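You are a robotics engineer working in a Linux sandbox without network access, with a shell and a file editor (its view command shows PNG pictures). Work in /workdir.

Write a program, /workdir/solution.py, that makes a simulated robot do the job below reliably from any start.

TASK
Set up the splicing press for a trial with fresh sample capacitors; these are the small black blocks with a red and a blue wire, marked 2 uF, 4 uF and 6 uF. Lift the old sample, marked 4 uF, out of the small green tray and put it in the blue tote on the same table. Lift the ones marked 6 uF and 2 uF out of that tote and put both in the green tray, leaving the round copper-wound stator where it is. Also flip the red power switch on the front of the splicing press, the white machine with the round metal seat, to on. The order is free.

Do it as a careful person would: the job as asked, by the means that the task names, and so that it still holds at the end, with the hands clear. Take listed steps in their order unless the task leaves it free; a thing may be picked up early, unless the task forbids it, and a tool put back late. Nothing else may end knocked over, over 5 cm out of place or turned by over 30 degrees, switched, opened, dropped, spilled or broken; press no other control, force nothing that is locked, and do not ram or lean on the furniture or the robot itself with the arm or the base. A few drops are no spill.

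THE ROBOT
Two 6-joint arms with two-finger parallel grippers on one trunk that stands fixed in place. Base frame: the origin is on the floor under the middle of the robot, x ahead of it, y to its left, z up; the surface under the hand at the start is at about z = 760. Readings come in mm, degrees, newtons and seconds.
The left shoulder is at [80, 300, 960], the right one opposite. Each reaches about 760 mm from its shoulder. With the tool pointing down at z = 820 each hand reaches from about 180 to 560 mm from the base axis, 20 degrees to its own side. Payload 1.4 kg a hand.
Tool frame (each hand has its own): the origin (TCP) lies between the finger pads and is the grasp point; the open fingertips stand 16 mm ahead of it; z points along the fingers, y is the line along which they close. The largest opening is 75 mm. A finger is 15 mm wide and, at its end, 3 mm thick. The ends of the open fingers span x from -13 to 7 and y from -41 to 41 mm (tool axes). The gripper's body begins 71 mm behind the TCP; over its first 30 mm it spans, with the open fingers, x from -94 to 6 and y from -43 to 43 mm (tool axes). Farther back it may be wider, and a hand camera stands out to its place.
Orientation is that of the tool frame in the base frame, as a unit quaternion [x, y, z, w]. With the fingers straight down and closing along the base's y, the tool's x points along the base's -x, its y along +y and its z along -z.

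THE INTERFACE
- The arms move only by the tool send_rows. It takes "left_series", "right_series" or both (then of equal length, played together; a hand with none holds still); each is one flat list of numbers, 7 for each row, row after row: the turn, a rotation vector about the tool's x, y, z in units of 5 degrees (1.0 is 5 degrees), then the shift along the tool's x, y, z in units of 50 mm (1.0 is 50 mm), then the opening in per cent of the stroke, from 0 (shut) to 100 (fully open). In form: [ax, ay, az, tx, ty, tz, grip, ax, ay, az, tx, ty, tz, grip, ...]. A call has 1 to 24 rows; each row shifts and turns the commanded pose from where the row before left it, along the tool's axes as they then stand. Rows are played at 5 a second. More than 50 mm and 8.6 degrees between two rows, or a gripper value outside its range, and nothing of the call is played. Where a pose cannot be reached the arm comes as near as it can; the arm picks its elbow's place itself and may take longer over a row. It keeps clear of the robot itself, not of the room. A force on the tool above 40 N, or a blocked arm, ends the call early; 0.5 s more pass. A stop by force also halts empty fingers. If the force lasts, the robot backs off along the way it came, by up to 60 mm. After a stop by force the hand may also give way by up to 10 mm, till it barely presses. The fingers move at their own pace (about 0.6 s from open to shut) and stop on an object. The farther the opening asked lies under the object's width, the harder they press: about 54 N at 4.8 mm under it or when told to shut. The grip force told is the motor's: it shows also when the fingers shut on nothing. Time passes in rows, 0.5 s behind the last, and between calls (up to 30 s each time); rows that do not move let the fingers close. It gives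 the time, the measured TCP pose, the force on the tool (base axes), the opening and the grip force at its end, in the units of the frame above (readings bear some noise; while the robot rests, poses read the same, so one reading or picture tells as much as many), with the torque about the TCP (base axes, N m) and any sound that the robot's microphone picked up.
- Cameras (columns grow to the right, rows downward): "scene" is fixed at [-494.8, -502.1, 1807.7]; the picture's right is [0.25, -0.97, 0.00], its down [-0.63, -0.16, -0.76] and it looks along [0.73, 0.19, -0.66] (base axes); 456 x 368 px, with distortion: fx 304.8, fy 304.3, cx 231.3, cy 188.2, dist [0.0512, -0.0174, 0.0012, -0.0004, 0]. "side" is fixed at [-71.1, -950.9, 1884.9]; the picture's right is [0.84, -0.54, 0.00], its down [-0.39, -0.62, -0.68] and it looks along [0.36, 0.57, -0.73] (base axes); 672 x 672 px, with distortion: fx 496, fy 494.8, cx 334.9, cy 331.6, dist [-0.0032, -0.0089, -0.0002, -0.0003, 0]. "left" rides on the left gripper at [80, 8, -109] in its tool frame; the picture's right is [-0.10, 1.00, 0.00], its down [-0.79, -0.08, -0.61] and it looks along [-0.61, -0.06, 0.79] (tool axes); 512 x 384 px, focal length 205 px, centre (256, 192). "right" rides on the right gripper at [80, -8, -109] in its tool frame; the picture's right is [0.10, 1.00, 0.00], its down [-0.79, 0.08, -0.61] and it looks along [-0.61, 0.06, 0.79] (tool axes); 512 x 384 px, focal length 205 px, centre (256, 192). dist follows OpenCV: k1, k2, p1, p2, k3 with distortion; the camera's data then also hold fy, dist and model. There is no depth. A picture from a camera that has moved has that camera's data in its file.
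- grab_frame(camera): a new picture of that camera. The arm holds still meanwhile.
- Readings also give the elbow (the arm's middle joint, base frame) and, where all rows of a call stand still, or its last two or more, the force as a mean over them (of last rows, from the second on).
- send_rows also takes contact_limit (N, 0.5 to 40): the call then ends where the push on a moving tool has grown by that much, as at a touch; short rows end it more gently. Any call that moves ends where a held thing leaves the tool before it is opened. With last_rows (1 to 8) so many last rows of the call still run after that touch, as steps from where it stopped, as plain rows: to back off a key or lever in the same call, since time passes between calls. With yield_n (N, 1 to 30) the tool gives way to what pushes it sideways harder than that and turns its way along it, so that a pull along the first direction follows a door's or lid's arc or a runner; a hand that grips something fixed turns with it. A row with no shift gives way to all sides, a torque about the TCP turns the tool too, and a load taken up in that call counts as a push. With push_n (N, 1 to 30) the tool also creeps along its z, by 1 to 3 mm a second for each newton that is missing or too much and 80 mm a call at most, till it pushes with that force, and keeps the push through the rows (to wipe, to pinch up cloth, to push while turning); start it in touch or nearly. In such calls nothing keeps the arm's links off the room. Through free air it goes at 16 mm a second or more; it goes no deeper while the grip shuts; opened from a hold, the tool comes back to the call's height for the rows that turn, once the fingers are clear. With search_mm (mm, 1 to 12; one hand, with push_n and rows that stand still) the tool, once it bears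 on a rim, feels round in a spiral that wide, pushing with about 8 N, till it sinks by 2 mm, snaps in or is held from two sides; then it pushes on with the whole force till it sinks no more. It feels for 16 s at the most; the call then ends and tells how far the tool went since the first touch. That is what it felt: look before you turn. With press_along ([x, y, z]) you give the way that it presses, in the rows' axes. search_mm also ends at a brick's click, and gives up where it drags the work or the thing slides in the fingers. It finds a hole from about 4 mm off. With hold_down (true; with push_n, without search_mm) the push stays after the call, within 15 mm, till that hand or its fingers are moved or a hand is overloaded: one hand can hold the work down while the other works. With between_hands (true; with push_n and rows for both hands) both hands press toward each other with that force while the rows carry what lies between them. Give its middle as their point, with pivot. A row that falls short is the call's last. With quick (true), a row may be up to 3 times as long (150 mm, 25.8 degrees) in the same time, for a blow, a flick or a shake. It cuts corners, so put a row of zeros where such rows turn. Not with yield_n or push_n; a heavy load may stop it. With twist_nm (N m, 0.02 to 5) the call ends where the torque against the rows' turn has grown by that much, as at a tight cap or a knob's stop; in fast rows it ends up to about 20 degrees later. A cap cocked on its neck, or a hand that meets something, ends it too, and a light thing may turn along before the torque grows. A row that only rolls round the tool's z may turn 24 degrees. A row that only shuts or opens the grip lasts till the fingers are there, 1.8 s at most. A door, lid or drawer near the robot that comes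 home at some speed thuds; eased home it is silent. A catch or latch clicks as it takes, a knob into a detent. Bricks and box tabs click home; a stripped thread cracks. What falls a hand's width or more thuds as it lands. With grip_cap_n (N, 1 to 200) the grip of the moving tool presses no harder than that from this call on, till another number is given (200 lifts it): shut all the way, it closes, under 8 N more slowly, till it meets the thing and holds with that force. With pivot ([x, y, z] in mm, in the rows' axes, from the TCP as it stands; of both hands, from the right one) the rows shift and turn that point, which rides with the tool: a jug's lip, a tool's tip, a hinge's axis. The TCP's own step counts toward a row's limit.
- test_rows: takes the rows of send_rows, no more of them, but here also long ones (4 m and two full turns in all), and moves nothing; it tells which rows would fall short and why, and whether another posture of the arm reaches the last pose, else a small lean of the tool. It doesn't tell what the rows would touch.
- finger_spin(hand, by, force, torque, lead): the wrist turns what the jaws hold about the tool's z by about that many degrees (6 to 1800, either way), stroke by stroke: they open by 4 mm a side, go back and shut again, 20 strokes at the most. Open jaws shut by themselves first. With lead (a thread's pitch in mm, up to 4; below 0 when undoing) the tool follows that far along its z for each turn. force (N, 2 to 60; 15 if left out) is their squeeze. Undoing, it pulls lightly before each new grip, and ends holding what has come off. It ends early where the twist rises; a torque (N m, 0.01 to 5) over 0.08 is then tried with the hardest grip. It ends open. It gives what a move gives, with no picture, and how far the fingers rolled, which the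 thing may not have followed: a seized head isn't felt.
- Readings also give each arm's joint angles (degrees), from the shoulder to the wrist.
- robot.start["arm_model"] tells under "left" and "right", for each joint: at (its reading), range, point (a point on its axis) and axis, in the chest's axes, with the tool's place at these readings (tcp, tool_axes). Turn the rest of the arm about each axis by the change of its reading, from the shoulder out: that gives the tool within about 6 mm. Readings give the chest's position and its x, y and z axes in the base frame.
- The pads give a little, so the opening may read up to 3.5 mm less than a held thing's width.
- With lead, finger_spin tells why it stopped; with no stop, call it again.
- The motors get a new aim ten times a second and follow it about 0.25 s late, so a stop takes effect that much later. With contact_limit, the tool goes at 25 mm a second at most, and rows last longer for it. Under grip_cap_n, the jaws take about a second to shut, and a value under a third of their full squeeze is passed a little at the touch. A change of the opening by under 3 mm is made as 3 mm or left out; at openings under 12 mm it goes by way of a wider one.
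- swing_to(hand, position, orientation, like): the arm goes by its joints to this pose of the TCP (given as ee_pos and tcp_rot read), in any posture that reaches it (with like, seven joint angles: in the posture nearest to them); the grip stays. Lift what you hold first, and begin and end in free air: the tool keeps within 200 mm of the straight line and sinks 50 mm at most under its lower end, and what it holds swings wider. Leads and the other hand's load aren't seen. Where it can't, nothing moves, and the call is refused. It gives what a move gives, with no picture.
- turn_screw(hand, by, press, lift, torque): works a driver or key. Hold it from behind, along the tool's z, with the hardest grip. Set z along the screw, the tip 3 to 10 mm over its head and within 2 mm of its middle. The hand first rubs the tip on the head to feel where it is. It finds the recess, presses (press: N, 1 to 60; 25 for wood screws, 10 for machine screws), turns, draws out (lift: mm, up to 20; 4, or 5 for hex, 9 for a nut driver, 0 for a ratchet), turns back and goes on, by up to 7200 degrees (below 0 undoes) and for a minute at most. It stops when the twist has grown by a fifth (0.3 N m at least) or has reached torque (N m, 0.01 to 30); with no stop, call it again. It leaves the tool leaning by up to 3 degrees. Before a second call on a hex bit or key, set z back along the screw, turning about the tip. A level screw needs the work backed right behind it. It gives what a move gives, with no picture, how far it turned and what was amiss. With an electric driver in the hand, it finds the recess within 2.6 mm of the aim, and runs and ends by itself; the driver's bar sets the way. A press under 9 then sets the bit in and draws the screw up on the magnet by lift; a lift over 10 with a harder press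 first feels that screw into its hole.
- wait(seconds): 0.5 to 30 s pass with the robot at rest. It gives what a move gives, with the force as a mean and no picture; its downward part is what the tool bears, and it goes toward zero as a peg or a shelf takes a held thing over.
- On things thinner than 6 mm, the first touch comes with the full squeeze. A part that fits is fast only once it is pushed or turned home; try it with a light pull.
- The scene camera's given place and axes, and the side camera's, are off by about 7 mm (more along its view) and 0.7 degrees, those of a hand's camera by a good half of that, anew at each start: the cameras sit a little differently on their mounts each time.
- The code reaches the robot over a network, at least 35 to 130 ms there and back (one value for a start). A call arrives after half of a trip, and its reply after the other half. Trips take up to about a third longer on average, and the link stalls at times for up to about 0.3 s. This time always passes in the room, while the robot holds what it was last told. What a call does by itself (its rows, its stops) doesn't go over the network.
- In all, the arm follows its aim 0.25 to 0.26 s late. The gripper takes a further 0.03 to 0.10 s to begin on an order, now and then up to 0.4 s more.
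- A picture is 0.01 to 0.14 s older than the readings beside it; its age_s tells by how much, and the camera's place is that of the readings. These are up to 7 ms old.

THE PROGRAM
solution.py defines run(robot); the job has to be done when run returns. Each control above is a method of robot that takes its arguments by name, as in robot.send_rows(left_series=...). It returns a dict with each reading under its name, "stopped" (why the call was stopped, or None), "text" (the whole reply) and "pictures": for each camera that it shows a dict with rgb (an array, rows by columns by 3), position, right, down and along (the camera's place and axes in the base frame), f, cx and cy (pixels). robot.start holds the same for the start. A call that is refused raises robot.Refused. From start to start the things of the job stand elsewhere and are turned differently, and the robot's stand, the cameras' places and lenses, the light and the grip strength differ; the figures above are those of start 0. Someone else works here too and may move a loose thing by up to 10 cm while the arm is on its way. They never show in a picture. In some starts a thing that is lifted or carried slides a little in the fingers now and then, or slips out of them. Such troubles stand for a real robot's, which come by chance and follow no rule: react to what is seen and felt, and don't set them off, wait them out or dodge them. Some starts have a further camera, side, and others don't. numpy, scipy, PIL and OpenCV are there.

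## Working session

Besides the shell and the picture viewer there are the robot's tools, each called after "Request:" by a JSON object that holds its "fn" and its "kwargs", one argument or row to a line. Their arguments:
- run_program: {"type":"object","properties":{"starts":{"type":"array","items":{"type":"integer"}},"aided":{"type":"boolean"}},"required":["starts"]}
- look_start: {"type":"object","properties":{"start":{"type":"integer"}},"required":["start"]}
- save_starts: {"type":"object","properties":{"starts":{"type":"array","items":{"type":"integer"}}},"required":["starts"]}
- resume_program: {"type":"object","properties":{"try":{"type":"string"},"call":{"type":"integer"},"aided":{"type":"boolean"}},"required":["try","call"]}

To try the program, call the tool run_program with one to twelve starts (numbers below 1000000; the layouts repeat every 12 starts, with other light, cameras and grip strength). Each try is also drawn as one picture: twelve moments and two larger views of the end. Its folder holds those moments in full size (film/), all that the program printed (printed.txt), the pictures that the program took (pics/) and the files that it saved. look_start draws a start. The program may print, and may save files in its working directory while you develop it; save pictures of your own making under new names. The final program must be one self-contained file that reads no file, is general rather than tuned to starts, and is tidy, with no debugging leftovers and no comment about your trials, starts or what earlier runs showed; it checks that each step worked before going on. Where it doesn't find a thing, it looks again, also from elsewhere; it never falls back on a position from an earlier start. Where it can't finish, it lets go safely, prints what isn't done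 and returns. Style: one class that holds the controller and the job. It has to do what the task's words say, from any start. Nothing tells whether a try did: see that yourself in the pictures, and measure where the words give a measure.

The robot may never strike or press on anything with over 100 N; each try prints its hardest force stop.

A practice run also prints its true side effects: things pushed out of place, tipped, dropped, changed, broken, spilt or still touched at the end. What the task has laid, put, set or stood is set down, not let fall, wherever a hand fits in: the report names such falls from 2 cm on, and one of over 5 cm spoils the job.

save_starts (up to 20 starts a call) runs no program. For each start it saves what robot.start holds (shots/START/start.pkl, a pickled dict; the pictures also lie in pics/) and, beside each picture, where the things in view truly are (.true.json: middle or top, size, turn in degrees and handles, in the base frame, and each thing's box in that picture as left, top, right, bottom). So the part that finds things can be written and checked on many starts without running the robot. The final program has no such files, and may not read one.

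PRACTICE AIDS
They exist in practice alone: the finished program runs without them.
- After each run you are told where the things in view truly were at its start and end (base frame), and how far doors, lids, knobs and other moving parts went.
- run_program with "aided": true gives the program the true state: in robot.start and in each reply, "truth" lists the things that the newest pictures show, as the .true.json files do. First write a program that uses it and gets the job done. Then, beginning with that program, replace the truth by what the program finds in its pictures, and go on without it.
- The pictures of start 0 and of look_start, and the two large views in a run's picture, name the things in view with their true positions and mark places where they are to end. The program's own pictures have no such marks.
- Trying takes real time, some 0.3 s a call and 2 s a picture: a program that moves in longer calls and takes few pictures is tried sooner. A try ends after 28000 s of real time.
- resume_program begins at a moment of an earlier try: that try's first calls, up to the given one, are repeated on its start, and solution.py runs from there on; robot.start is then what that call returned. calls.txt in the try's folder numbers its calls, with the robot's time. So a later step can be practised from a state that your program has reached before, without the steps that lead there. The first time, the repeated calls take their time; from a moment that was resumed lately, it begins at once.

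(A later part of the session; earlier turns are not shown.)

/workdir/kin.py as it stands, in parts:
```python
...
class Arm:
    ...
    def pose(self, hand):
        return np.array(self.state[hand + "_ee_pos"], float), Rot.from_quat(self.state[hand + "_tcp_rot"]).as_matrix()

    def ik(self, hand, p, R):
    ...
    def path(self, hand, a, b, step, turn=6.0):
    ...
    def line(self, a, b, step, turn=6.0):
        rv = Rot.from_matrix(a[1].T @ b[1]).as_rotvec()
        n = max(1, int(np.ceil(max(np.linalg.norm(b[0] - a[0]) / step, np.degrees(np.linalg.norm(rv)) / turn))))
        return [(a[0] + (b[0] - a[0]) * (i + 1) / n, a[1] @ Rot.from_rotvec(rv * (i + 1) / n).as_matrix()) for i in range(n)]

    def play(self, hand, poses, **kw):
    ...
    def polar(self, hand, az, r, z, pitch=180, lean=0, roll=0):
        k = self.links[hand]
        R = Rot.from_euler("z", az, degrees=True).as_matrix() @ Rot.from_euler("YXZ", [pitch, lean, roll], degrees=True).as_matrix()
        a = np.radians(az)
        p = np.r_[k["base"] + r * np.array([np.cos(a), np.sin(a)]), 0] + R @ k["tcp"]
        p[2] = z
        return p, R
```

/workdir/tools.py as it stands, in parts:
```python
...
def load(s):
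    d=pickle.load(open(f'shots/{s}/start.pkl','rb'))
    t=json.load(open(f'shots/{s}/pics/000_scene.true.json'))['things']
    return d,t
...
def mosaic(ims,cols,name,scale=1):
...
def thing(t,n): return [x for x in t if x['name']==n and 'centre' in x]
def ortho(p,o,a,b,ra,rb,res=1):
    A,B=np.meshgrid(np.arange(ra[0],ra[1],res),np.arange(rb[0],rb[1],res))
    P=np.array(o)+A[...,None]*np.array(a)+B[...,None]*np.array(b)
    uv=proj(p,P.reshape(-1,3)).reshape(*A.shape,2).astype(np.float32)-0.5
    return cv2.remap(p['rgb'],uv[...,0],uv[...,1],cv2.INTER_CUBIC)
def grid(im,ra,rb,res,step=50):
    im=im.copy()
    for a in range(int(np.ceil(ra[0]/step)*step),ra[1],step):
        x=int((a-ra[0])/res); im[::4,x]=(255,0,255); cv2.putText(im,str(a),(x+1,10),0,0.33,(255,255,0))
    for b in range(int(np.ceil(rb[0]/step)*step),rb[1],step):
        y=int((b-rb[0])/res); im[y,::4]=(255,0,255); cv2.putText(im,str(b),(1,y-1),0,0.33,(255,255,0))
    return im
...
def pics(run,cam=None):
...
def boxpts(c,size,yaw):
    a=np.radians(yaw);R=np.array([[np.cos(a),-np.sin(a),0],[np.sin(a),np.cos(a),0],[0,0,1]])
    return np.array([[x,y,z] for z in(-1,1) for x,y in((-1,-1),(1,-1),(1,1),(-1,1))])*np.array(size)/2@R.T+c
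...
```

View /workdir/v/a.png

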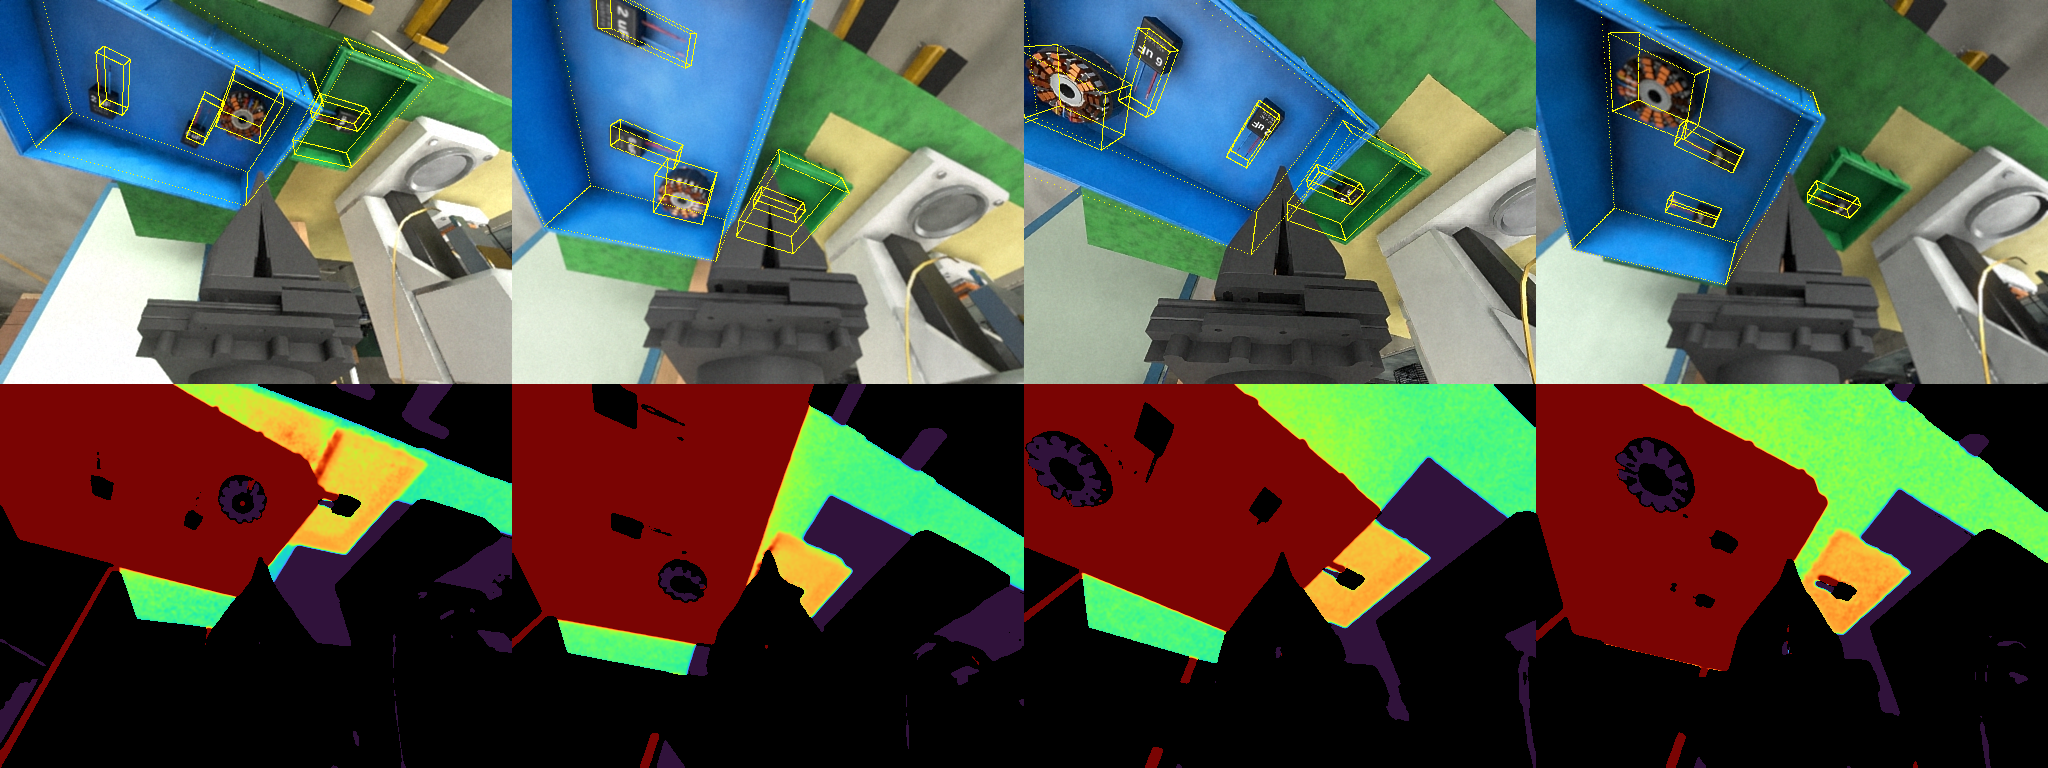

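```bash
cd /workdir; cat > ba.py <<'E'
from tools import *
from kin import *
import sys
from scipy.optimize import least_squares
from scipy.sparse import lil_matrix
GM=np.zeros((384,512),np.uint8)
cv2.fillPoly(GM,[np.array([(256,150),(335,270),(375,290),(370,384),(125,384),(110,285),(175,270)])],1)
def rays(p,uv):
    d=np.c_[(uv[:,0]+.5-p['cx'])/p['f'],(uv[:,1]+.5-p['cy'])/p['f'],np.ones(len(uv))]
    d=d@np.array([p['right'],p['down'],p['along']]); return d/np.linalg.norm(d,axis=1)[:,None]
def hsv(p): return cv2.cvtColor(cv2.GaussianBlur(p['rgb'].astype(np.float32),(0,0),.8),cv2.COLOR_RGB2HSV)
def outline(m,excl):
    m=cv2.morphologyEx(m.astype(np.uint8),cv2.MORPH_OPEN,np.ones((5,5)))
    cs,_=cv2.findContours(m,cv2.RETR_EXTERNAL,cv2.CHAIN_APPROX_NONE)
    if not cs: return np.zeros((0,2))
    c=max(cs,key=cv2.contourArea)[:,0]
    ok=(c[:,0]>2)&(c[:,0]<509)&(c[:,1]>2)&(c[:,1]<381)&(excl[c[:,1],c[:,0]]==0)
    return c[ok][::4].astype(float)
F=[(3,2,1,0),(4,5,6,7),(0,1,5,4),(1,2,6,5),(2,3,7,6),(3,0,4,7)]
def sil(P,o,d):
    E=set()
    for f in F:
        n=np.cross(P[f[1]]-P[f[0]],P[f[2]]-P[f[1]])
        if n@(o-P[f[0]])>0: E|={(f[i],f[(i+1)%4]) for i in range(4)}
    E=np.array([e for e in E if e[::-1] not in E])
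    N=np.cross(P[E[:,0]]-o,P[E[:,1]]-o); N/=np.linalg.norm(N,axis=1)[:,None]
    return (d@N.T).max(1)
def crate(x,g):
    s=np.array(x['size']);a=boxpts(x['centre'],s+[2*g[0],2*g[0],0],x['yaw']);b=boxpts(x['centre'],s+[2*g[1],2*g[1],0],x['yaw'])
    return np.r_[a[:4],b[4:]]
def toolpose(p):
    C=np.array([p['right'],p['down'],p['along']]).T
    return C,p['position']
s=int(sys.argv[1]); d,t=load(s); P=pics(f'003_start{s}','right')[1:]
class Fk: start=d
A=Arm(Fk); p0,R0=A.pose('right'); C0,o0=toolpose(d['pictures']['right']); Rc=R0.T@C0; tc=R0.T@(o0-p0)
tote=thing(t,'tote')[0]; tr=[x for x in t if x['name']=='green pass tray' and 'top' in x][0]; tray=dict(centre=tr['top'][:2]+[785],size=[200,140,50],yaw=tr['yaw'])
sift=cv2.SIFT_create(1500,contrastThreshold=0.01)
for p in P:
    C,o=toolpose(p); p['R']=C@Rc.T; p['p']=o-p['R']@tc
    h=hsv(p); blue=(h[...,0]>195)&(h[...,0]<228)&(h[...,1]>.5)
    p['b']=rays(p,outline(blue,GM))
    p['g']=rays(p,outline((h[...,0]>131)&(h[...,0]<160)&(h[...,1]>.6),GM|cv2.dilate(blue.astype(np.uint8),np.ones((11,11)))))
    k,p['des']=sift.detectAndCompute(cv2.cvtColor(p['rgb'],cv2.COLOR_RGB2GRAY),1-GM); p['k']=rays(p,np.array([x.pt for x in k]))
pairs=[]
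def epi(a,b,oa,ob):
    t=ob-oa;t=t/np.linalg.norm(t);na=np.cross(t,a);nb=np.cross(t,b)
    return (na*b).sum(1)/np.sqrt((na**2).sum(1)+(nb**2).sum(1))*205
for i in range(len(P)):
    for j in range(i):
        m=[a for a,b in cv2.BFMatcher().knnMatch(P[i]['des'],P[j]['des'],k=2) if a.distance<.7*b.distance]
        if len(m)<8: continue
        a=P[i]['k'][[x.queryIdx for x in m]];b=P[j]['k'][[x.trainIdx for x in m]]
        ok=abs(epi(a,b,P[i]['position'],P[j]['position']))<20
        if ok.sum()>=8: pairs.append((i,j,a[ok][:150],b[ok][:150]))
n=len(P)
def res(x,struct=False):
    out=[];dep=[];G=[];O=[]
    for i,p in enumerate(P):
        e=x[6*i:6*i+6];g=Rot.from_rotvec(e[:3],degrees=True).as_matrix();o=p['p']+e[3:]+g@(p['position']-p['p']);G.append(g);O.append(o)
        out.append(np.r_[sil(crate(tote,x[-4:-2]),o,p['b']@g.T)*205+.5,(sil(crate(tray,x[-2:]),o,p['g']@g.T)*205+.5)*.5,e[:3]/10,e[3:]/20]);dep.append([i])
    for i,j,a,b in pairs: out.append(epi(a@G[i].T,b@G[j].T,O[i],O[j]));dep.append([i,j])
    if struct:
        S=lil_matrix((sum(map(len,out)),len(x)));k=0
        for o,dd in zip(out,dep):
            for i in dd: S[k:k+len(o),6*i:6*i+6]=1
            if len(dd)==1: S[k:k+len(o),-4:]=1
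            k+=len(o)
        return S
    return np.concatenate(out)
from scipy.optimize._numdiff import approx_derivative,group_columns
x=np.zeros(6*n+4);S=res(x,True).tocsr();gr=group_columns(S)
for sc in (10,10,6,4,3,2,2,1.5,1,1,1,1,1,1,1,1,1,1,1,1):
    r=res(x);J=approx_derivative(res,x,'2-point',abs_step=1e-4,sparsity=(S,gr));w=1/(1+(r/sc)**2)
    Jw=J.multiply(w[:,None]).tocsr();x=x-np.linalg.solve((Jw.T@J).toarray(),Jw.T@r)
print(s,'grow',x[-4:].round(1),'median',np.median(abs(res(x))).round(2),len(pairs))
np.set_printoptions(suppress=True,linewidth=150,formatter={'float':'{:6.1f}'.format})
Q=[]
for i,p in enumerate(P):
    e=x[6*i:6*i+6];q=A.ik('right',p['p'],p['R'])[0];Q.append(q)
    if len(sys.argv)>2: print(q,'base rot',e[:3],'tool rot',p['R'].T@e[:3],'shift',e[3:])
pickle.dump((x,Q,[(p['p'],p['R']) for p in P]),open(f'v/ba{s}.pkl','wb'))
E
python3 ba.py 0 v; python3 ba.py 8 v; python3 ba.py 1; python3 ba.py 11
```

```text
0 grow [  1.    4.6 -21.2  -4.2] median 0.49 95
[  -9.9   -1.9  102.0   79.9   89.9   -0.1] base rot [   1.6    0.2    1.0] tool rot [  -1.5    0.5   -1.0] shift [  -2.4    0.6   -5.3]
[ -34.6   -2.1  102.2   79.9   90.3   -0.1] base rot [   2.1   -0.7    0.9] tool rot [  -2.1    0.6   -0.9] shift [  -1.4    4.4   -5.4]
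[ -59.9   -2.2  101.9   80.1   90.4   -0.2] base rot [   2.5   -1.7    0.9] tool rot [  -2.7    1.3   -0.9] shift [   0.8    4.3   -5.2]
[ -84.8   -2.2  101.8   80.1   90.2   -0.3] base rot [   2.2   -2.7    0.8] tool rot [  -2.9    1.9   -0.8] shift [   4.7    6.2   -6.7]
[ -60.8   -3.0   89.4   80.1   89.8   -0.2] base rot [   2.3   -1.4    0.7] tool rot [  -2.4    1.3   -0.1] shift [  -0.6    4.2   -7.8]
[ -35.3   -3.5   89.2   80.0   89.9   -0.1] base rot [   2.2   -0.1    1.0] tool rot [  -2.0    1.2   -0.5] shift [  -2.0    0.9   -5.6]
[ -10.2   -3.5   89.4   79.9   89.8    0.2] base rot [   1.6    0.7    1.1] tool rot [  -1.7    0.9   -0.7] shift [  -2.4   -2.5   -5.6]
[ -24.8   24.0   74.2   81.8   90.1   -0.0] base rot [   2.1   -0.1    1.2] tool rot [  -2.0    0.8   -1.2] shift [  -1.2    1.0   -4.4]
[ -50.0   24.2   73.5   82.2   90.5   -0.2] base rot [   2.6   -1.1    1.0] tool rot [  -2.5    1.3   -1.0] shift [   1.5    1.6   -5.5]
[ -70.1   24.3   72.8   82.4   90.3   -0.3] base rot [   2.7   -1.8    0.8] tool rot [  -2.6    1.9   -0.7] shift [   5.3    3.7   -6.5]
[ -50.6   24.1   79.9   76.2   89.9   59.1] base rot [   1.9   -0.9    0.9] tool rot [  -0.2    2.1   -0.9] shift [   0.3    9.3   -5.5]
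[ -50.6   23.7   80.4   76.1   89.8  104.4] base rot [   0.2   -2.7    0.7] tool rot [  -0.9    2.5   -0.7] shift [  -1.3   18.7   -5.2]
[ -50.0   24.1   79.8   76.2   90.0  -59.3] base rot [   3.1   -1.4    1.0] tool rot [  -2.9   -1.9   -1.0] shift [   4.5   -1.1   -8.5]
[ -49.9   23.8   80.2   76.2   90.0 -104.3] base rot [   2.7   -1.9    0.3] tool rot [  -0.1   -3.3   -0.3] shift [   6.4    2.7   -8.5]
[ -50.0   38.4   63.8   62.8   90.0  -90.3] base rot [   3.6   -1.2    2.9] tool rot [  -1.9   -3.8   -2.0] shift [   9.4    0.6  -13.7]
[ -50.1   39.7   59.5   65.8   90.1   -0.3] base rot [   1.9   -0.4    0.3] tool rot [  -1.5    1.2    0.1] shift [   0.3    5.7   -7.3]
[ -50.4   39.2   62.6   63.4   89.9   89.5] base rot [  29.2   -4.1   -3.0] tool rot [  19.7   20.5    8.5] shift [  -4.6  -15.3   25.7]
[ -50.3    7.9  108.0   64.5   90.1    0.1] base rot [   2.2   -1.2    0.4] tool rot [  -2.3    0.9   -0.4] shift [   1.6    6.1   -5.6]
[ -50.5  -14.7  128.6   66.0   90.1   -0.2] base rot [   2.3   -1.4    0.5] tool rot [  -2.5    0.9   -0.5] shift [  -0.1    5.3   -5.7]
[ -10.2   13.4  101.0   65.5   89.7    0.4] base rot [   1.5   -0.0    0.8] tool rot [  -1.5    0.3   -0.8] shift [  -2.9   -0.5   -5.6]
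8 grow [ -1.2   3.9 -15.3  -1. ] median 0.31 74
[ -10.5   -2.0  101.8   80.2   89.7   -0.8] base rot [  -2.6   -0.9    2.2] tool rot [   2.4   -1.3   -2.2] shift [   2.6   -3.6   -7.8]
[ -35.0   -2.3  102.1   80.2   90.2   -0.3] base rot [  -2.1    0.2    2.6] tool rot [   1.9   -1.0   -2.6] shift [  -2.3   -4.8   -7.1]
[ -60.4   -2.6  102.6   80.1   90.1   -0.6] base rot [  -0.9    1.3    2.5] tool rot [   1.6   -0.2   -2.5] shift [  -5.1   -6.3   -7.8]
[ -85.3   -2.1  102.5   79.9   90.1   -0.4] base rot [   0.3    1.6    2.6] tool rot [   1.6    0.4   -2.6] shift [  -7.2   -4.7   -8.1]
[ -60.4   -3.9   90.0   80.0   89.9   -0.6] base rot [  -1.0    1.6    1.7] tool rot [   1.4   -0.1   -2.1] shift [  -5.5   -7.4   -6.1]
[ -35.3   -3.7   89.2   80.0   89.6   -0.3] base rot [  -2.2    0.4    1.6] tool rot [   1.6   -0.9   -2.1] shift [  -3.4   -5.9   -5.3]
[  -9.8   -3.9   89.4   79.9   89.9    0.0] base rot [  -2.8   -1.2    1.5] tool rot [   2.1   -1.6   -2.1] shift [  -0.6   -3.4   -5.8]
[ -24.9   23.6   75.0   81.1   90.1    0.1] base rot [  -2.3   -0.3    2.4] tool rot [   1.9   -1.2   -2.4] shift [   1.7   -3.2   -7.0]
[ -50.0   24.1   74.2   81.8   90.1    0.0] base rot [  -1.3    1.0    2.5] tool rot [   1.6   -0.3   -2.5] shift [  -0.5   -6.5   -8.2]
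[ -69.9   24.0   73.8   81.8   90.2   -0.1] base rot [  -0.4    1.6    2.5] tool rot [   1.6    0.2   -2.5] shift [  -2.1   -6.4  -10.3]
[ -50.1   23.8   80.3   76.0   90.1   59.7] base rot [  -1.0    9.7    4.1] tool rot [   8.8   -4.2   -4.1] shift [  81.9   43.0    6.2]
[ -50.3   23.5   80.8   76.0   90.1  104.2] base rot [   2.6    4.8    2.7] tool rot [   4.4   -3.2   -2.7] shift [  66.0   38.2  -10.2]
[ -49.8   24.0   80.1   76.1   90.2  -59.4] base rot [  -1.2    0.9    2.4] tool rot [   1.0    1.1   -2.4] shift [   3.0   -1.6   -7.5]
[ -49.8   23.7   80.8   76.0   90.2 -104.3] base rot [  -1.3    0.8    2.6] tool rot [   0.1    1.6   -2.5] shift [   2.5    4.1   -7.2]
[ -49.9   39.2   61.8   64.2   90.1  -90.3] base rot [  -0.7    0.7    2.1] tool rot [   0.1    0.4   -2.2] shift [   4.1    2.2  -10.1]
[ -50.1   39.6   59.0   66.3   89.9   -0.3] base rot [  -0.4   -0.4    4.1] tool rot [  -1.1   -0.5   -4.0] shift [  -7.5  -13.2  -10.2]
[ -50.2   38.9   63.8   62.6   90.0   89.5] base rot [   3.2    7.8    1.6] tool rot [   7.5   -3.4   -2.6] shift [  68.7   49.1   -6.7]
[ -50.2    7.7  108.2   64.1   90.0    0.2] base rot [  -1.4    0.9    2.5] tool rot [   1.6   -0.5   -2.5] shift [  -2.1   -5.6   -7.7]
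[ -49.9  -15.0  129.2   65.4   90.0    0.3] base rot [  -1.5    0.9    2.3] tool rot [   1.6   -0.6   -2.3] shift [  -4.5   -6.7   -7.1]
[ -10.3   13.1  101.2   65.3   89.9    0.2] base rot [  -2.2    0.3    2.2] tool rot [   2.1   -0.1   -2.2] shift [   4.9   -3.9   -3.4]
1 grow [-0.4  4.9 -6.3 -2.1] median 0.36 105
11 grow [ 0.6  5.  -1.2 -3.2] median 0.36 82
```

```bash
cd /workdir; python3 - <<'E'
from tools import *
from scipy.spatial.transform import Rotation as Rot
def corrected(s):
    x,Q,T=pickle.load(open(f'v/ba{s}.pkl','rb')); P=pics(f'003_start{s}','right')[1:]
    for i,p in enumerate(P):
        e=x[6*i:6*i+6];g=Rot.from_rotvec(e[:3],degrees=True).as_matrix()
        p['position']=T[i][0]+e[3:]+g@(p['position']-T[i][0])
        for k in('right','down','along'): p[k]=g@p[k]
    return P
ims=[]
for s,i,k in ((0,19,0),(0,8,1),(8,8,1),(8,7,2),(11,15,1),(1,17,2)):
    d,t=load(s); c=thing(t,'box capacitor')[k]; a=np.radians(c['yaw']); X=np.array([np.cos(a),np.sin(a),0]);Y=np.array([-np.sin(a),np.cos(a),0])
    p=corrected(s)[i]
    ims.append(grid(ortho(p,c['centre'][:2]+[790],X,-Y,(-40,40),(-70,70),.25),(-40,40),(-70,70),.25,20))
mosaic(ims,6,'v/a.png')
ims=[]
for s,i in ((0,5),(0,6),(1,6),(11,5)):
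    p=pics(f'003_start{s}')[4+i]
    f=cv2.GaussianBlur(p['rgb'].astype(np.float32),(0,0),1)[:260]
    v=f[...,0]/(f[...,1]+1)
    c=cv2.applyColorMap(np.clip(v*255/.8,0,255).astype(np.uint8),cv2.COLORMAP_TURBO)[...,::-1].copy(); c[(f[...,1]<1.15*f[...,2])|(f[...,1]<1.15*f[...,0])]=0
    ims.append(c)
mosaic(ims,4,'v/b.png')
E
```

```text
(no output)
```

View /workdir/v/a.png

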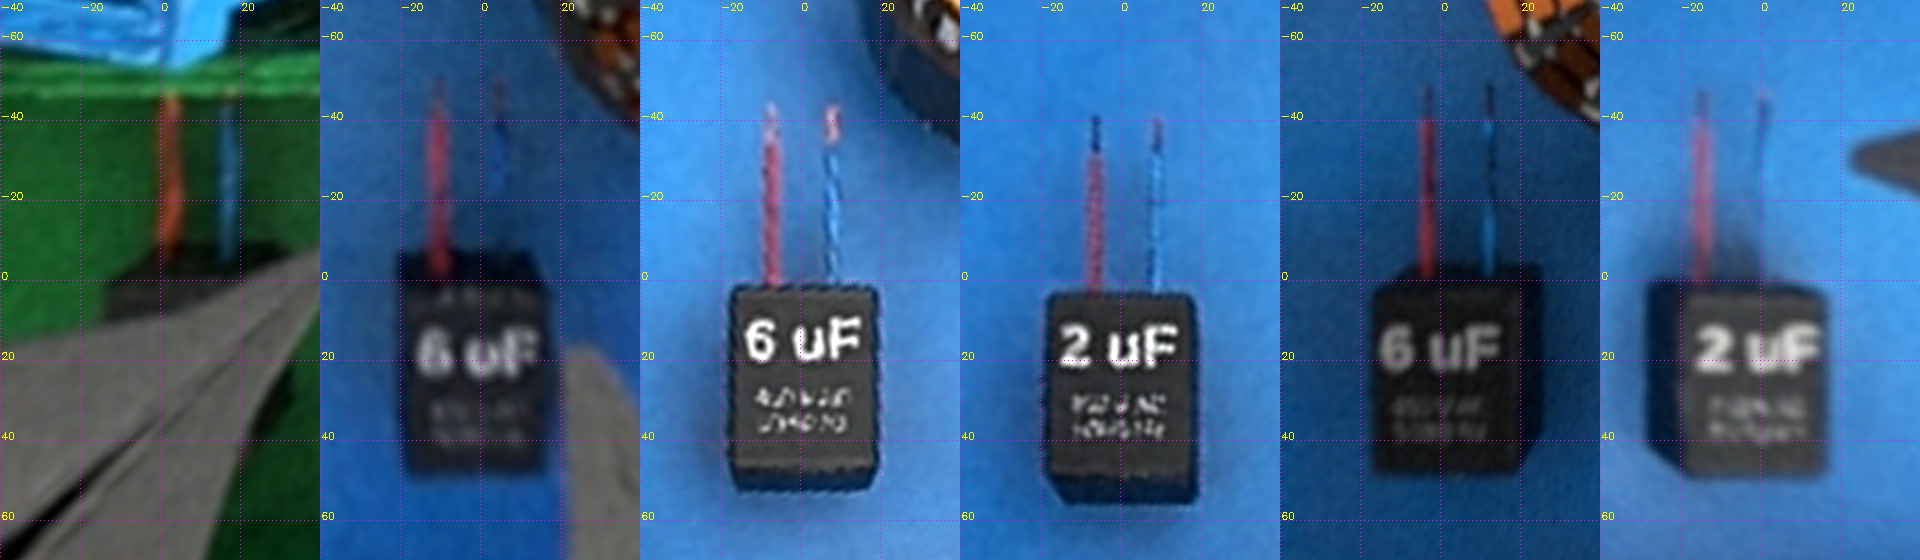

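View /workdir/v/b.png

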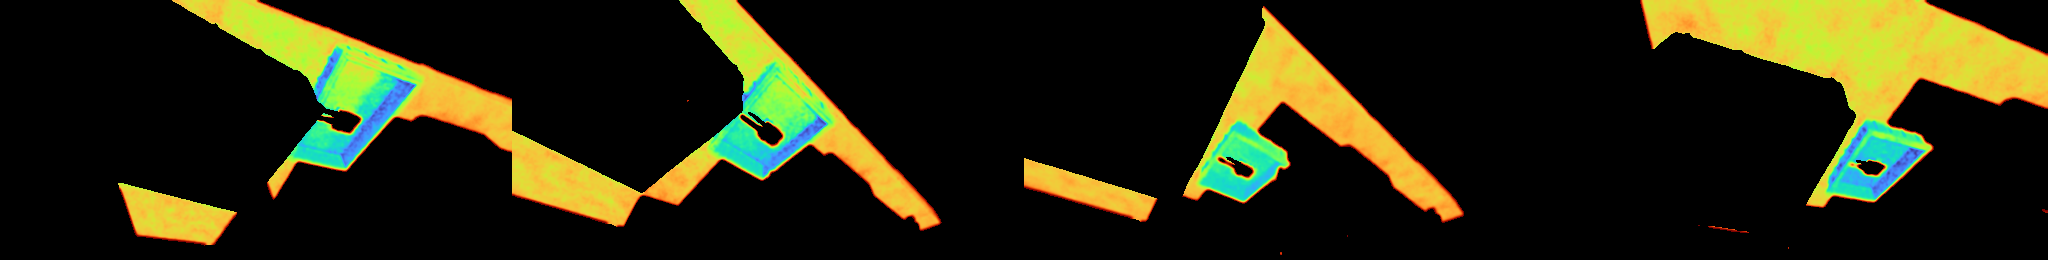

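```bash
cd /workdir; cat kin.py > solution.py; cat >> solution.py <<'E'

import pickle
def run(robot):
    a=Arm(robot); log=[]; out=open('out.txt','w')
    T=robot.start['truth']
    def say(h,tag):
        print(tag,'aim',a.aim[h][0].round(1),'lag',(a.pose(h)[0]-a.aim[h][0]).round(1),a.state[h+'_force'],a.state[h+'_width'],a.state[h+'_grasp_force'],[l for l in a.state['text'].split('\n') if 'sound' in l or 'hear' in l],file=out,flush=True)
    def shot(h,tag):
        r=robot.grab_frame(camera=h)
        print('   shot',tag,[(x['centre'],x.get('yaw',x.get('now')),x.get('tilt')) for x in r['truth'] if x['name'] in('box capacitor','splicing press power switch')],file=out,flush=True)
    def go(h,t):
        print('margin',a.ik(h,*t)[1],file=out)
        a.play(h,a.path(h,a.aim[h],t,30)+[t]); say(h,'go')
    def by(h,d,**kw):
        p,R=a.aim[h]; a.play(h,a.line(a.aim[h],(p+d,R),10),**kw); say(h,'by')
    h='right'; by(h,[0,0,70])
    go(h,a.polar(h,30,300,950))
    a.grip['left']=0
    go('left',a.polar('left',-60,200,1060,105)); shot('left','hand')
    go(h,a.polar(h,30,300,950,180,0,-90)); shot('left','hand')
    go(h,a.polar(h,-20,300,950))
    h='left'
    pv=np.array([x for x in T if 'switch' in x['name']][0]['pivot'])
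    V=np.array([1,-1,0])/2**.5;U=np.array([1,1,0])/2**.5;Z=np.array([0,0,1.])
    R=np.array([U,np.cross(V,U),V]).T
    go(h,a.polar(h,-30,300,1295,105)); shot(h,'far')
    go(h,(pv-150*V-110*U,R)); shot(h,'mid')
    go(h,(pv-100*V-20*U,R)); shot(h,'near')
    go(h,(pv-80*V-35*Z,R)); shot(h,'below')
    by(h,44*V); shot(h,'under')
    for i in range(7):
        by(h,7*Z); shot(h,'up')
    by(h,-60*V); 
    go(h,(pv-100*V-20*U,R)); shot(h,'near')
    go(h,a.polar(h,-30,300,1295,105)); shot(h,'far')
    h='right'
    c=[x for x in T if x['name']=='box capacitor'][2]; y=np.radians(c['yaw']); Y=np.array([-np.sin(y),np.cos(y),0]);X=np.cross(Y,Z)
    R=np.array([Y,np.cross(-Z,Y),-Z]).T
    c=np.array(c['centre'])
    go(h,(c+25*Y+150*Z,R)); by(h,-140*Z); shot(h,'wires')
    a.grip[h]=0; by(h,0*Z); shot(h,'wires shut')
    a.grip[h]=100; by(h,0*Z); by(h,50*Z); by(h,-50*Y); shot(h,'above'); by(h,-40*Z)
    for i in range(8): by(h,-4*Z)
    by(h,20*Z); a.grip[h]=0; by(h,0*Z); shot(h,'shut'); by(h,60*Z); shot(h,'lifted'); by(h,-80*Z,contact_limit=8); by(h,0*Z); shot(h,'down'); a.grip[h]=70; by(h,0*Z);by(h,0*Z); by(h,60*Z); shot(h,'end')
E
```

```text
(no output)
```

Request:
{"fn": "run_program", "kwargs": {
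  "starts": [0],
  "aided": true
}}

```text
start 0: the program ran to its end; ended at 77 s after 67 calls; force stops 0; side effects: none; picture: runs/004_start0/film.png
truly, at the start (base frame, mm): box capacitor middle [447.0, -369.0, 777.0], turned 135.0 degrees; blue tote top [275.0, -622.0, 764.0], turned 35.0 degrees; box capacitor middle [332.0, -611.0, 777.0], turned 29.0 degrees; green pass tray top [454.0, -355.0, 764.0], turned 135.0 degrees; box capacitor middle [199.0, -703.0, 777.0], turned 32.0 degrees; splicing press power switch middle [663.0, -76.0, 1238.0], turned to -0.0 degrees (shut 0.0, open 50.0); green pass tray middle [454.0, -355.0, 785.0], turned 135.0 degrees; unspliced stator middle [345.0, -512.0, 792.0], turned 35.0 degrees; crimping ram middle [674.0, -222.0, 1001.0], slid to -0.0 (shut 0.0, open 45.0); tote middle [275.0, -622.0, 815.0], turned 35.0 degrees; zero button middle [573.0, -177.0, 1245.0], slid to -0.0 (shut 0.0, open 4.0)
truly, at the end (base frame, mm): box capacitor middle [447.0, -369.0, 777.0], turned 135.0 degrees; blue tote top [275.0, -622.0, 764.0], turned 35.0 degrees; box capacitor middle [332.0, -612.0, 777.0], turned 29.0 degrees; green pass tray top [454.0, -355.0, 764.0], turned 135.0 degrees; box capacitor middle [210.0, -701.0, 777.0], turned 34.0 degrees; splicing press power switch middle [663.0, -76.0, 1238.0], turned to -0.0 degrees (shut 0.0, open 50.0); tote middle [275.0, -622.0, 815.0], turned 35.0 degrees; unspliced stator middle [345.0, -513.0, 792.0], turned 35.0 degrees; splice button middle [623.0, -128.0, 1245.0], slid to -0.0 (shut 0.0, open 4.0); zero button middle [573.0, -177.0, 1245.0], slid to -0.0 (shut 0.0, open 4.0); green pass tray middle [454.0, -355.0, 785.0], turned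 135.0 degrees
truly, parts that move: splicing press power switch turns from 0 (shut) to 50 (open) degrees: -0 at the start, -0 to -0 on the way, -0 at the end; crimping ram slides from 0 (shut) to 45 (open) mm: -0 at the start, -0 to -0 on the way, -0 at the end; zero button slides from 0 (shut) to 4 (open) mm: -0 at the start, -0 to -0 on the way, -0 at the end; splice button slides from 0 (shut) to 4 (open) mm: -0 at the start, -0 to -0 on the way, -0 at the end
stopped stopped in row 4 (right hand): the force on the tool changed by as much as was asked; the commanded pose now lies on the row's line, as far along as the tool got
```

```bash
cd /workdir; R=$(ls -d runs/* | tail -1); cat $R/out.txt | sed 's/\.0\b//g; s/, /,/g; s/None//g' | cut -c1-170; python3 - <<E
from tools import *
P=pics('$R'[5:])[4:]
print([p['name'] for p in P])
mosaic([P[i]['rgb'] for i in (0,1,3,4,6,14,15,17,18,20,21,22)],4,'v/a.png')
E
```

```text
by aim [ 398.1 -297.7  954.7] lag [-1.8  0.3 -6.6] [0,0.4,-1.8] 75 0.1 []
margin 19.07631185759456
go aim [ 281.8 -171.9  950. ] lag [ 0.9  0.6 -0.8] [3.5,1,0.8] 75 0 []
margin 34.5032000384582
go aim [ 234.7   -2.3 1060. ] lag [-0.  -0.1 -0.3] [2,0.4,1.7] 0 41.8 []
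   shot hand [([447,-369,777],135,0),([332,-611,777],29,0),([199,-703,777],32,0),([663,-76,1238],-0,)]
margin 19.07631185759456
go aim [ 341.9 -188.   950. ] lag [-0.6 -0.2 -2. ] [2.7,1.8,0.2] 75 0.1 []
   shot hand [([447,-369,777],135,0),([332,-611,777],29,0),([199,-703,777],32,0),([663,-76,1238],-0,)]
margin 19.07631185759456
go aim [ 300.7 -387.5  950. ] lag [-1.8 -0.1 -1.6] [-1.4,0.7,-0.8] 75 0 []
margin 24.087030943552335
go aim [ 449.1   75.5 1295. ] lag [-2.1  0.2  2. ] [-6.7,1.9,-9.2] 0 41.4 []
   shot far [([447,-369,777],135,0),([332,-611,777],29,0),([199,-703,777],32,0),([663,-76,1238],-0,)]
margin 28
go aim [ 490.2  -58.7 1245. ] lag [-1.3  2.6  6. ] [-0.2,1.1,1.1] 0 41.6 []
   shot mid [([447,-369,777],135,0),([332,-611,777],29,0),([199,-703,777],32,0),([663,-76,1238],-0,)]
margin 28
go aim [ 589.1  -30.4 1245. ] lag [-4.1  0.1  4.7] [-6.7,3.3,-3.2] 0 41.4 []
   shot near [([447,-369,777],135,0),([332,-611,777],29,0),([199,-703,777],32,0),([663,-76,1238],-0,)]
margin 28
go aim [ 617.4  -30.4 1210. ] lag [-4.5  0.8  8.1] [-0.1,-1.2,0.4] 0 41.4 []
   shot below [([447,-369,777],135,0),([332,-611,777],29,0),([199,-703,777],32,0),([663,-76,1238],-0,)]
by aim [ 648.5  -61.5 1210. ] lag [-1.3  3.6  5.8] [-8.6,6,-4.8] 0 41.5 []
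   shot under [([447,-369,777],135,0),([332,-611,777],29,0),([199,-703,777],32,0),([663,-76,1238],-0,)]
by aim [ 648.5  -61.5 1217. ] lag [-1.3  2.7  5.5] [-12.3,8.4,-6.8] 0 41.5 []
   shot up [([447,-369,777],135,0),([332,-611,777],29,0),([199,-703,777],32,0),([663,-76,1238],-0,)]
by aim [ 648.5  -61.5 1224. ] lag [-1.4  2.6  5.6] [-10.8,7.7,-6.4] 0 41.5 []
   shot up [([447,-369,777],135,0),([332,-611,777],29,0),([199,-703,777],32,0),([663,-76,1238],-0,)]
by aim [ 648.5  -61.5 1231. ] lag [-1.8  3.1  7.7] [3.8,-1.3,1.8] 0 41.9 []
   shot up [([447,-369,777],135,0),([332,-611,777],29,0),([199,-703,777],32,0),([663,-76,1238],-0,)]
by aim [ 648.5  -61.5 1238. ] lag [-1.2  2.9  5.4] [-11.4,7.5,-6.2] 0 41.8 []
   shot up [([447,-369,777],135,0),([332,-611,777],29,0),([199,-703,777],32,0),([663,-76,1238],-0,)]
by aim [ 648.5  -61.5 1245. ] lag [-1.1  2.3  4.6] [-11.4,7.2,-6.5] 0 41.6 []
   shot up [([447,-369,777],135,0),([332,-611,777],29,0),([199,-703,777],32,0),([663,-76,1238],-0,)]
by aim [ 648.5  -61.5 1252. ] lag [0.5 2.  2.4] [1.7,-1.3,0.8] 0 41.9 []
   shot up [([447,-369,777],135,0),([332,-611,777],29,0),([199,-703,777],32,0),([663,-76,1238],-0,)]
by aim [ 648.5  -61.5 1259. ] lag [-3.6  4.3  7.4] [-3.5,2.8,0] 0 41.8 []
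   shot up [([447,-369,777],135,0),([332,-611,777],29,0),([199,-703,777],32,0),([663,-76,1238],-0,)]
by aim [ 606.1  -19.1 1259. ] lag [ 0.4 -2.  -8.4] [7.9,-4.6,4.7] 0 41.5 []
margin 28
go aim [ 589.1  -30.4 1245. ] lag [  3.7   0.2 -14.2] [6.2,-2.8,3.9] 0 41.2 []
   shot near [([447,-369,777],135,0),([332,-611,777],29,0),([199,-703,777],32,0),([663,-76,1238],-0,)]
margin 24.087030943552335
go aim [ 449.1   75.5 1295. ] lag [ 2.2 -3.2 -7.9] [-0.3,0.3,-2.7] 0 41.2 []
   shot far [([447,-369,777],135,0),([332,-611,777],29,0),([199,-703,777],32,0),([663,-76,1238],-0,)]
margin 10.045454548447367
go aim [ 185.8 -681.8  927. ] lag [-0.1  1.1  2.5] [-2.2,6.5,-1.8] 75 0.1 []
by aim [ 185.8 -681.8  787. ] lag [-0.5 -3.2  5.4] [-0.5,-0.1,1.1] 75 0.1 []
   shot wires [([447,-369,777],135,0),([332,-611,777],29,0),([199,-703,777],32,0),([663,-76,1238],-0,)]
by aim [ 185.8 -681.8  787. ] lag [-1.2 -1.2  3. ] [-2.2,4.2,1.7] 19.1 54.2 []
   shot wires shut [([447,-369,777],135,0),([332,-611,777],29,0),([209,-700,777],34,0),([663,-76,1238],-0,)]
by aim [ 185.8 -681.8  787. ] lag [-1.1 -1.3  2.9] [-1.1,3.8,1] 75 0 []
by aim [ 185.8 -681.8  837. ] lag [-2.1  2.5 -7.8] [0.3,0.5,-2.6] 75 0.1 []
by aim [ 212.2 -724.2  837. ] lag [-3.2 -0.4  3. ] [-3.5,7.1,0.3] 75 0.1 []
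   shot above [([447,-369,777],135,0),([332,-611,777],29,0),([209,-700,777],34,0),([663,-76,1238],-0,)]
by aim [ 212.2 -724.2  797. ] lag [-2.7 -5.4 29.9] [2.6,-2.5,10.9] 74.7 0.2 []
by aim [ 212.2 -724.2  793. ] lag [-2.6 -5.5 33.5] [-0.3,0.5,11.8] 74.7 0 []
by aim [ 212.2 -724.2  789. ] lag [-3.4 -6.  36.9] [0.4,0,13.1] 74.7 0.1 []
by aim [ 212.2 -724.2  785. ] lag [-3.3 -6.2 40.5] [1.8,-1.3,13.2] 74.7 0.2 []
by aim [ 212.2 -724.2  781. ] lag [-4.4 -6.7 43.8] [-0.8,6.3,14.5] 74.5 0 []
by aim [ 212.2 -724.2  777. ] lag [-4.2 -6.8 47.5] [-0.3,3.1,15.7] 74.5 0 []
by aim [ 212.2 -724.2  773. ] lag [-4.1 -7.  50.8] [-1,3.4,16.1] 74.7 0 []
by aim [ 212.2 -724.2  769. ] lag [-4.3 -7.3 54.3] [-1.1,4.5,18.5] 74.5 0 []
by aim [ 212.2 -724.2  765. ] lag [-4.1 -7.4 57.8] [-0.5,5.7,18.7] 74.5 0 []
by aim [ 212.2 -724.2  785. ] lag [-3.8 -7.1 39.5] [-2.2,5.2,12.4] 74.7 0 []
by aim [ 212.2 -724.2  785. ] lag [ -4.1 -15.   37.6] [-2.2,0.5,11.9] 0 41.3 []
   shot shut [([447,-369,777],135,0),([333,-612,777],29,0),([210,-700,777],34,0),([663,-76,1238],-0,)]
by aim [ 212.2 -724.2  845. ] lag [-2.9 -0.9  3.7] [-2.1,5.2,0] 0 41.9 []
   shot lifted [([447,-369,777],135,0),([333,-612,777],29,0),([210,-700,777],34,0),([663,-76,1238],-0,)]
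by aim [ 208.9 -726.7  829.1] lag [0. 0. 0.] [0.2,0.6,-0.2] 0 41.5 []
by aim [ 208.9 -726.7  829.1] lag [ 0.1 -0.2 -0.1] [0,-0.9,0.4] 0 41.8 []
   shot down [([447,-369,777],135,0),([333,-612,777],29,0),([210,-700,777],34,0),([663,-76,1238],-0,)]
by aim [ 208.9 -726.7  829.1] lag [ 0.9 -1.   0.6] [-0.1,0.7,1.1] 52.8 0 []
by aim [ 208.9 -726.7  829.1] lag [ 0.9 -1.   0.7] [0.2,-0.4,0.9] 52.9 0 []
by aim [ 208.9 -726.7  889.1] lag [ 1.2  0.6 -5.2] [-0.4,2.6,-1.9] 52.9 0.2 []
   shot end [([447,-369,777],135,0),([332,-612,777],29,0),([210,-701,777],34,0),([663,-76,1238],-0,)]
['005_left', '007_left', '012_left', '015_left', '017_left', '019_left', '021_left', '024_left', '026_left', '028_left', '030_left', '032_left', '034_left', '037_left', '040_left', '043_left', '047_right', '049_right', '054_right', '067_right', '070_right', '073_right', '078_right']
```

View /workdir/v/a.png

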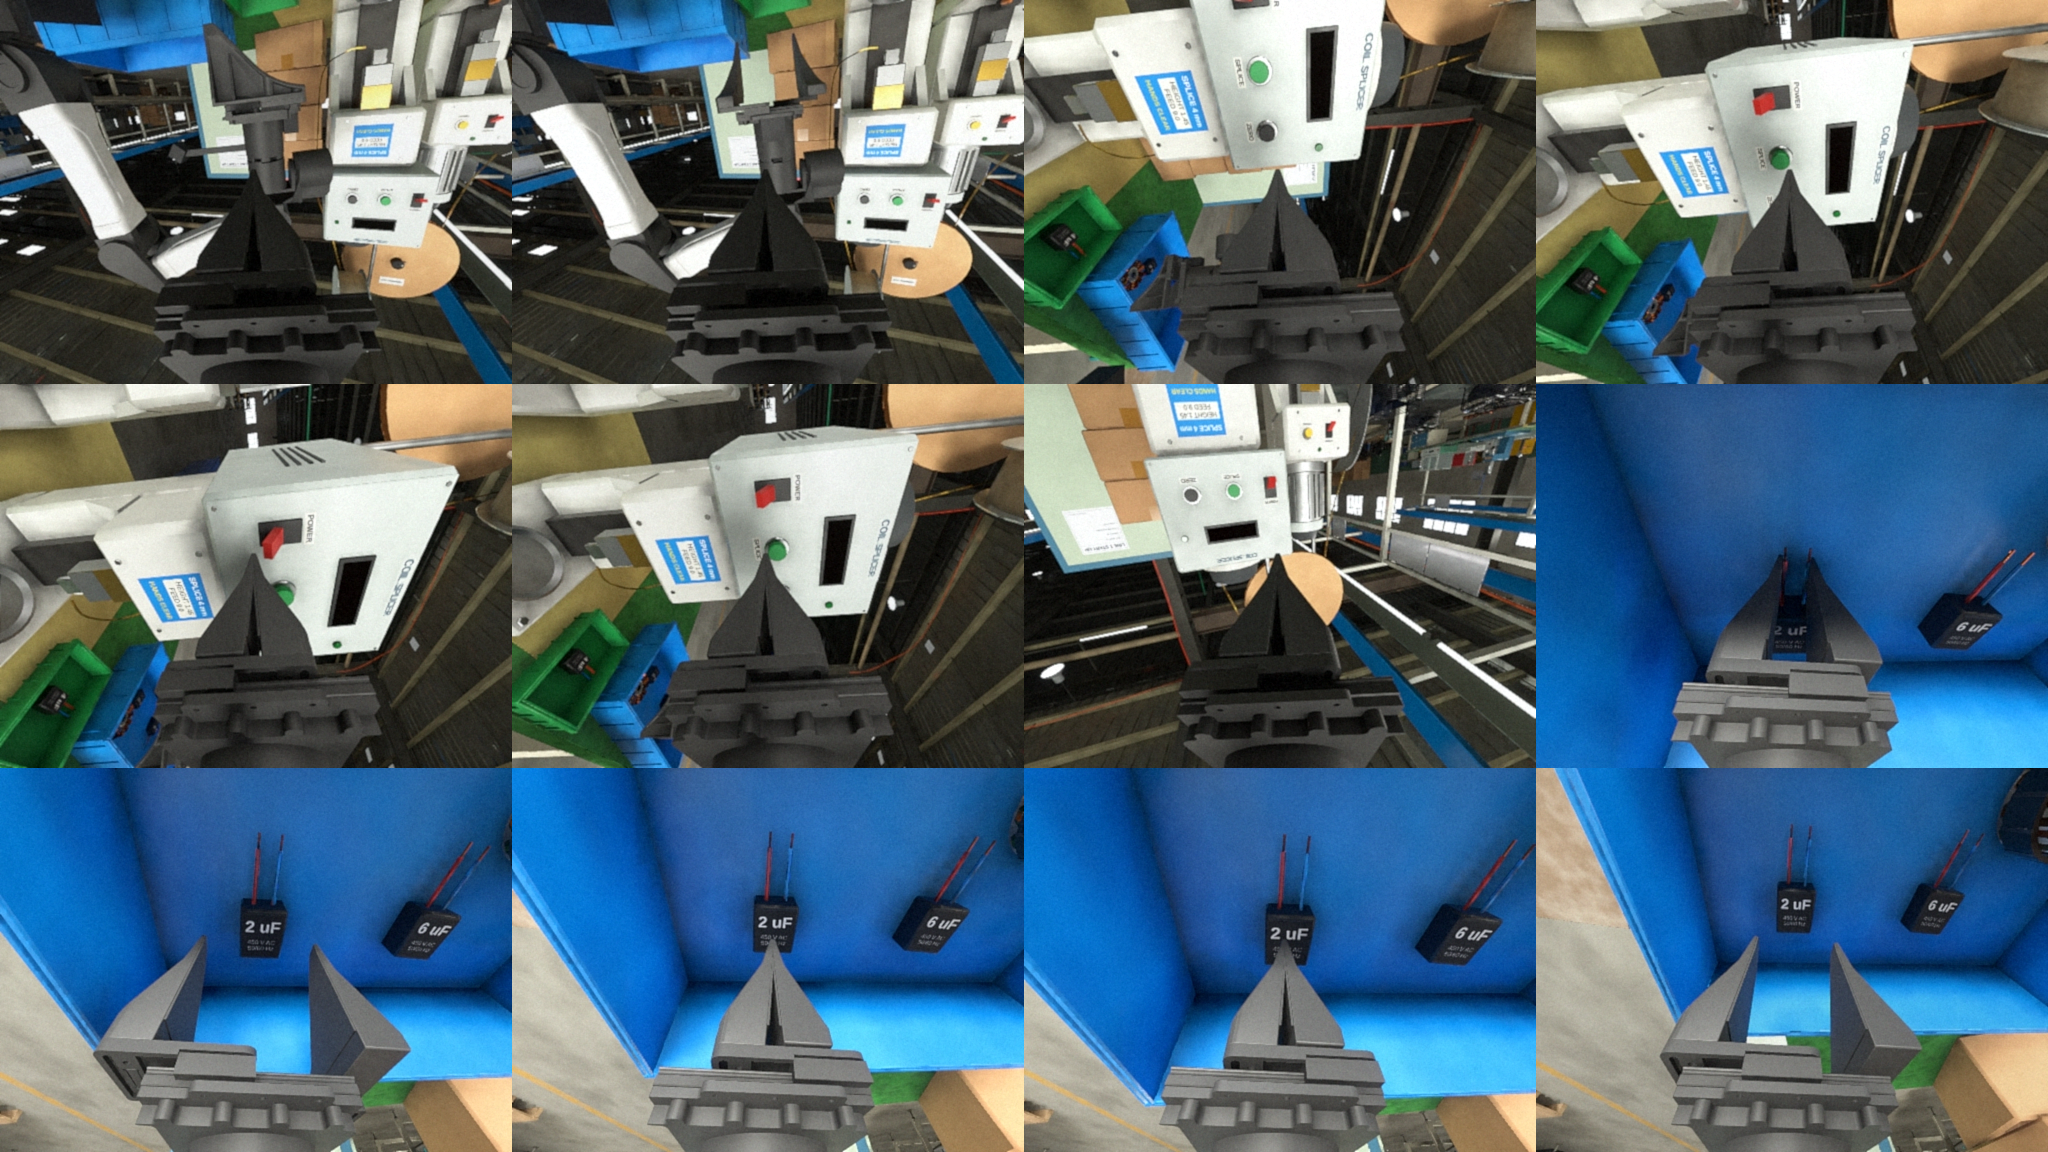

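```bash
cd /workdir; python3 - <<'E'
from tools import *
from kin import *
d,t=load(0)
class Fk: start=d
A=Arm(Fk)
P=pics('004_start0')[4:]
ims=[]
p,R=A.polar('right',30,300,950)
ims.append(grid(ortho(P[0],p+38*R[:,1],R[:,0],R[:,2],(-150,130),(-280,60),.5),(-150,130),(-280,60),.5,20))
p,R=A.polar('right',30,300,950,180,0,-90)
ims.append(grid(ortho(P[1],p-0*R[:,0],R[:,1],R[:,2],(-140,140),(-280,60),.5),(-140,140),(-280,60),.5,20))
ims=[(255*(i/255)**.6).astype(np.uint8) for i in ims]
d,t=load(5)
ims.append(grid(ortho(d['pictures']['side'],[0,0,893],[1,0,0],[0,-1,0],(-250,250),(-500,520),1.5),(-250,250),(-500,520),1.5,50))
d,t=load(8);pv=np.array(thing(t,'splicing press power switch')[0]['pivot']);pv[2]=760
ims.append(grid(ortho(d['pictures']['side'],pv,-U,-V,(100,900),(-800,220),1.5),(100,900),(-800,220),1.5,50))
mosaic(ims,4,'v/a.png',.9)
E
```

```text
(no output)
```

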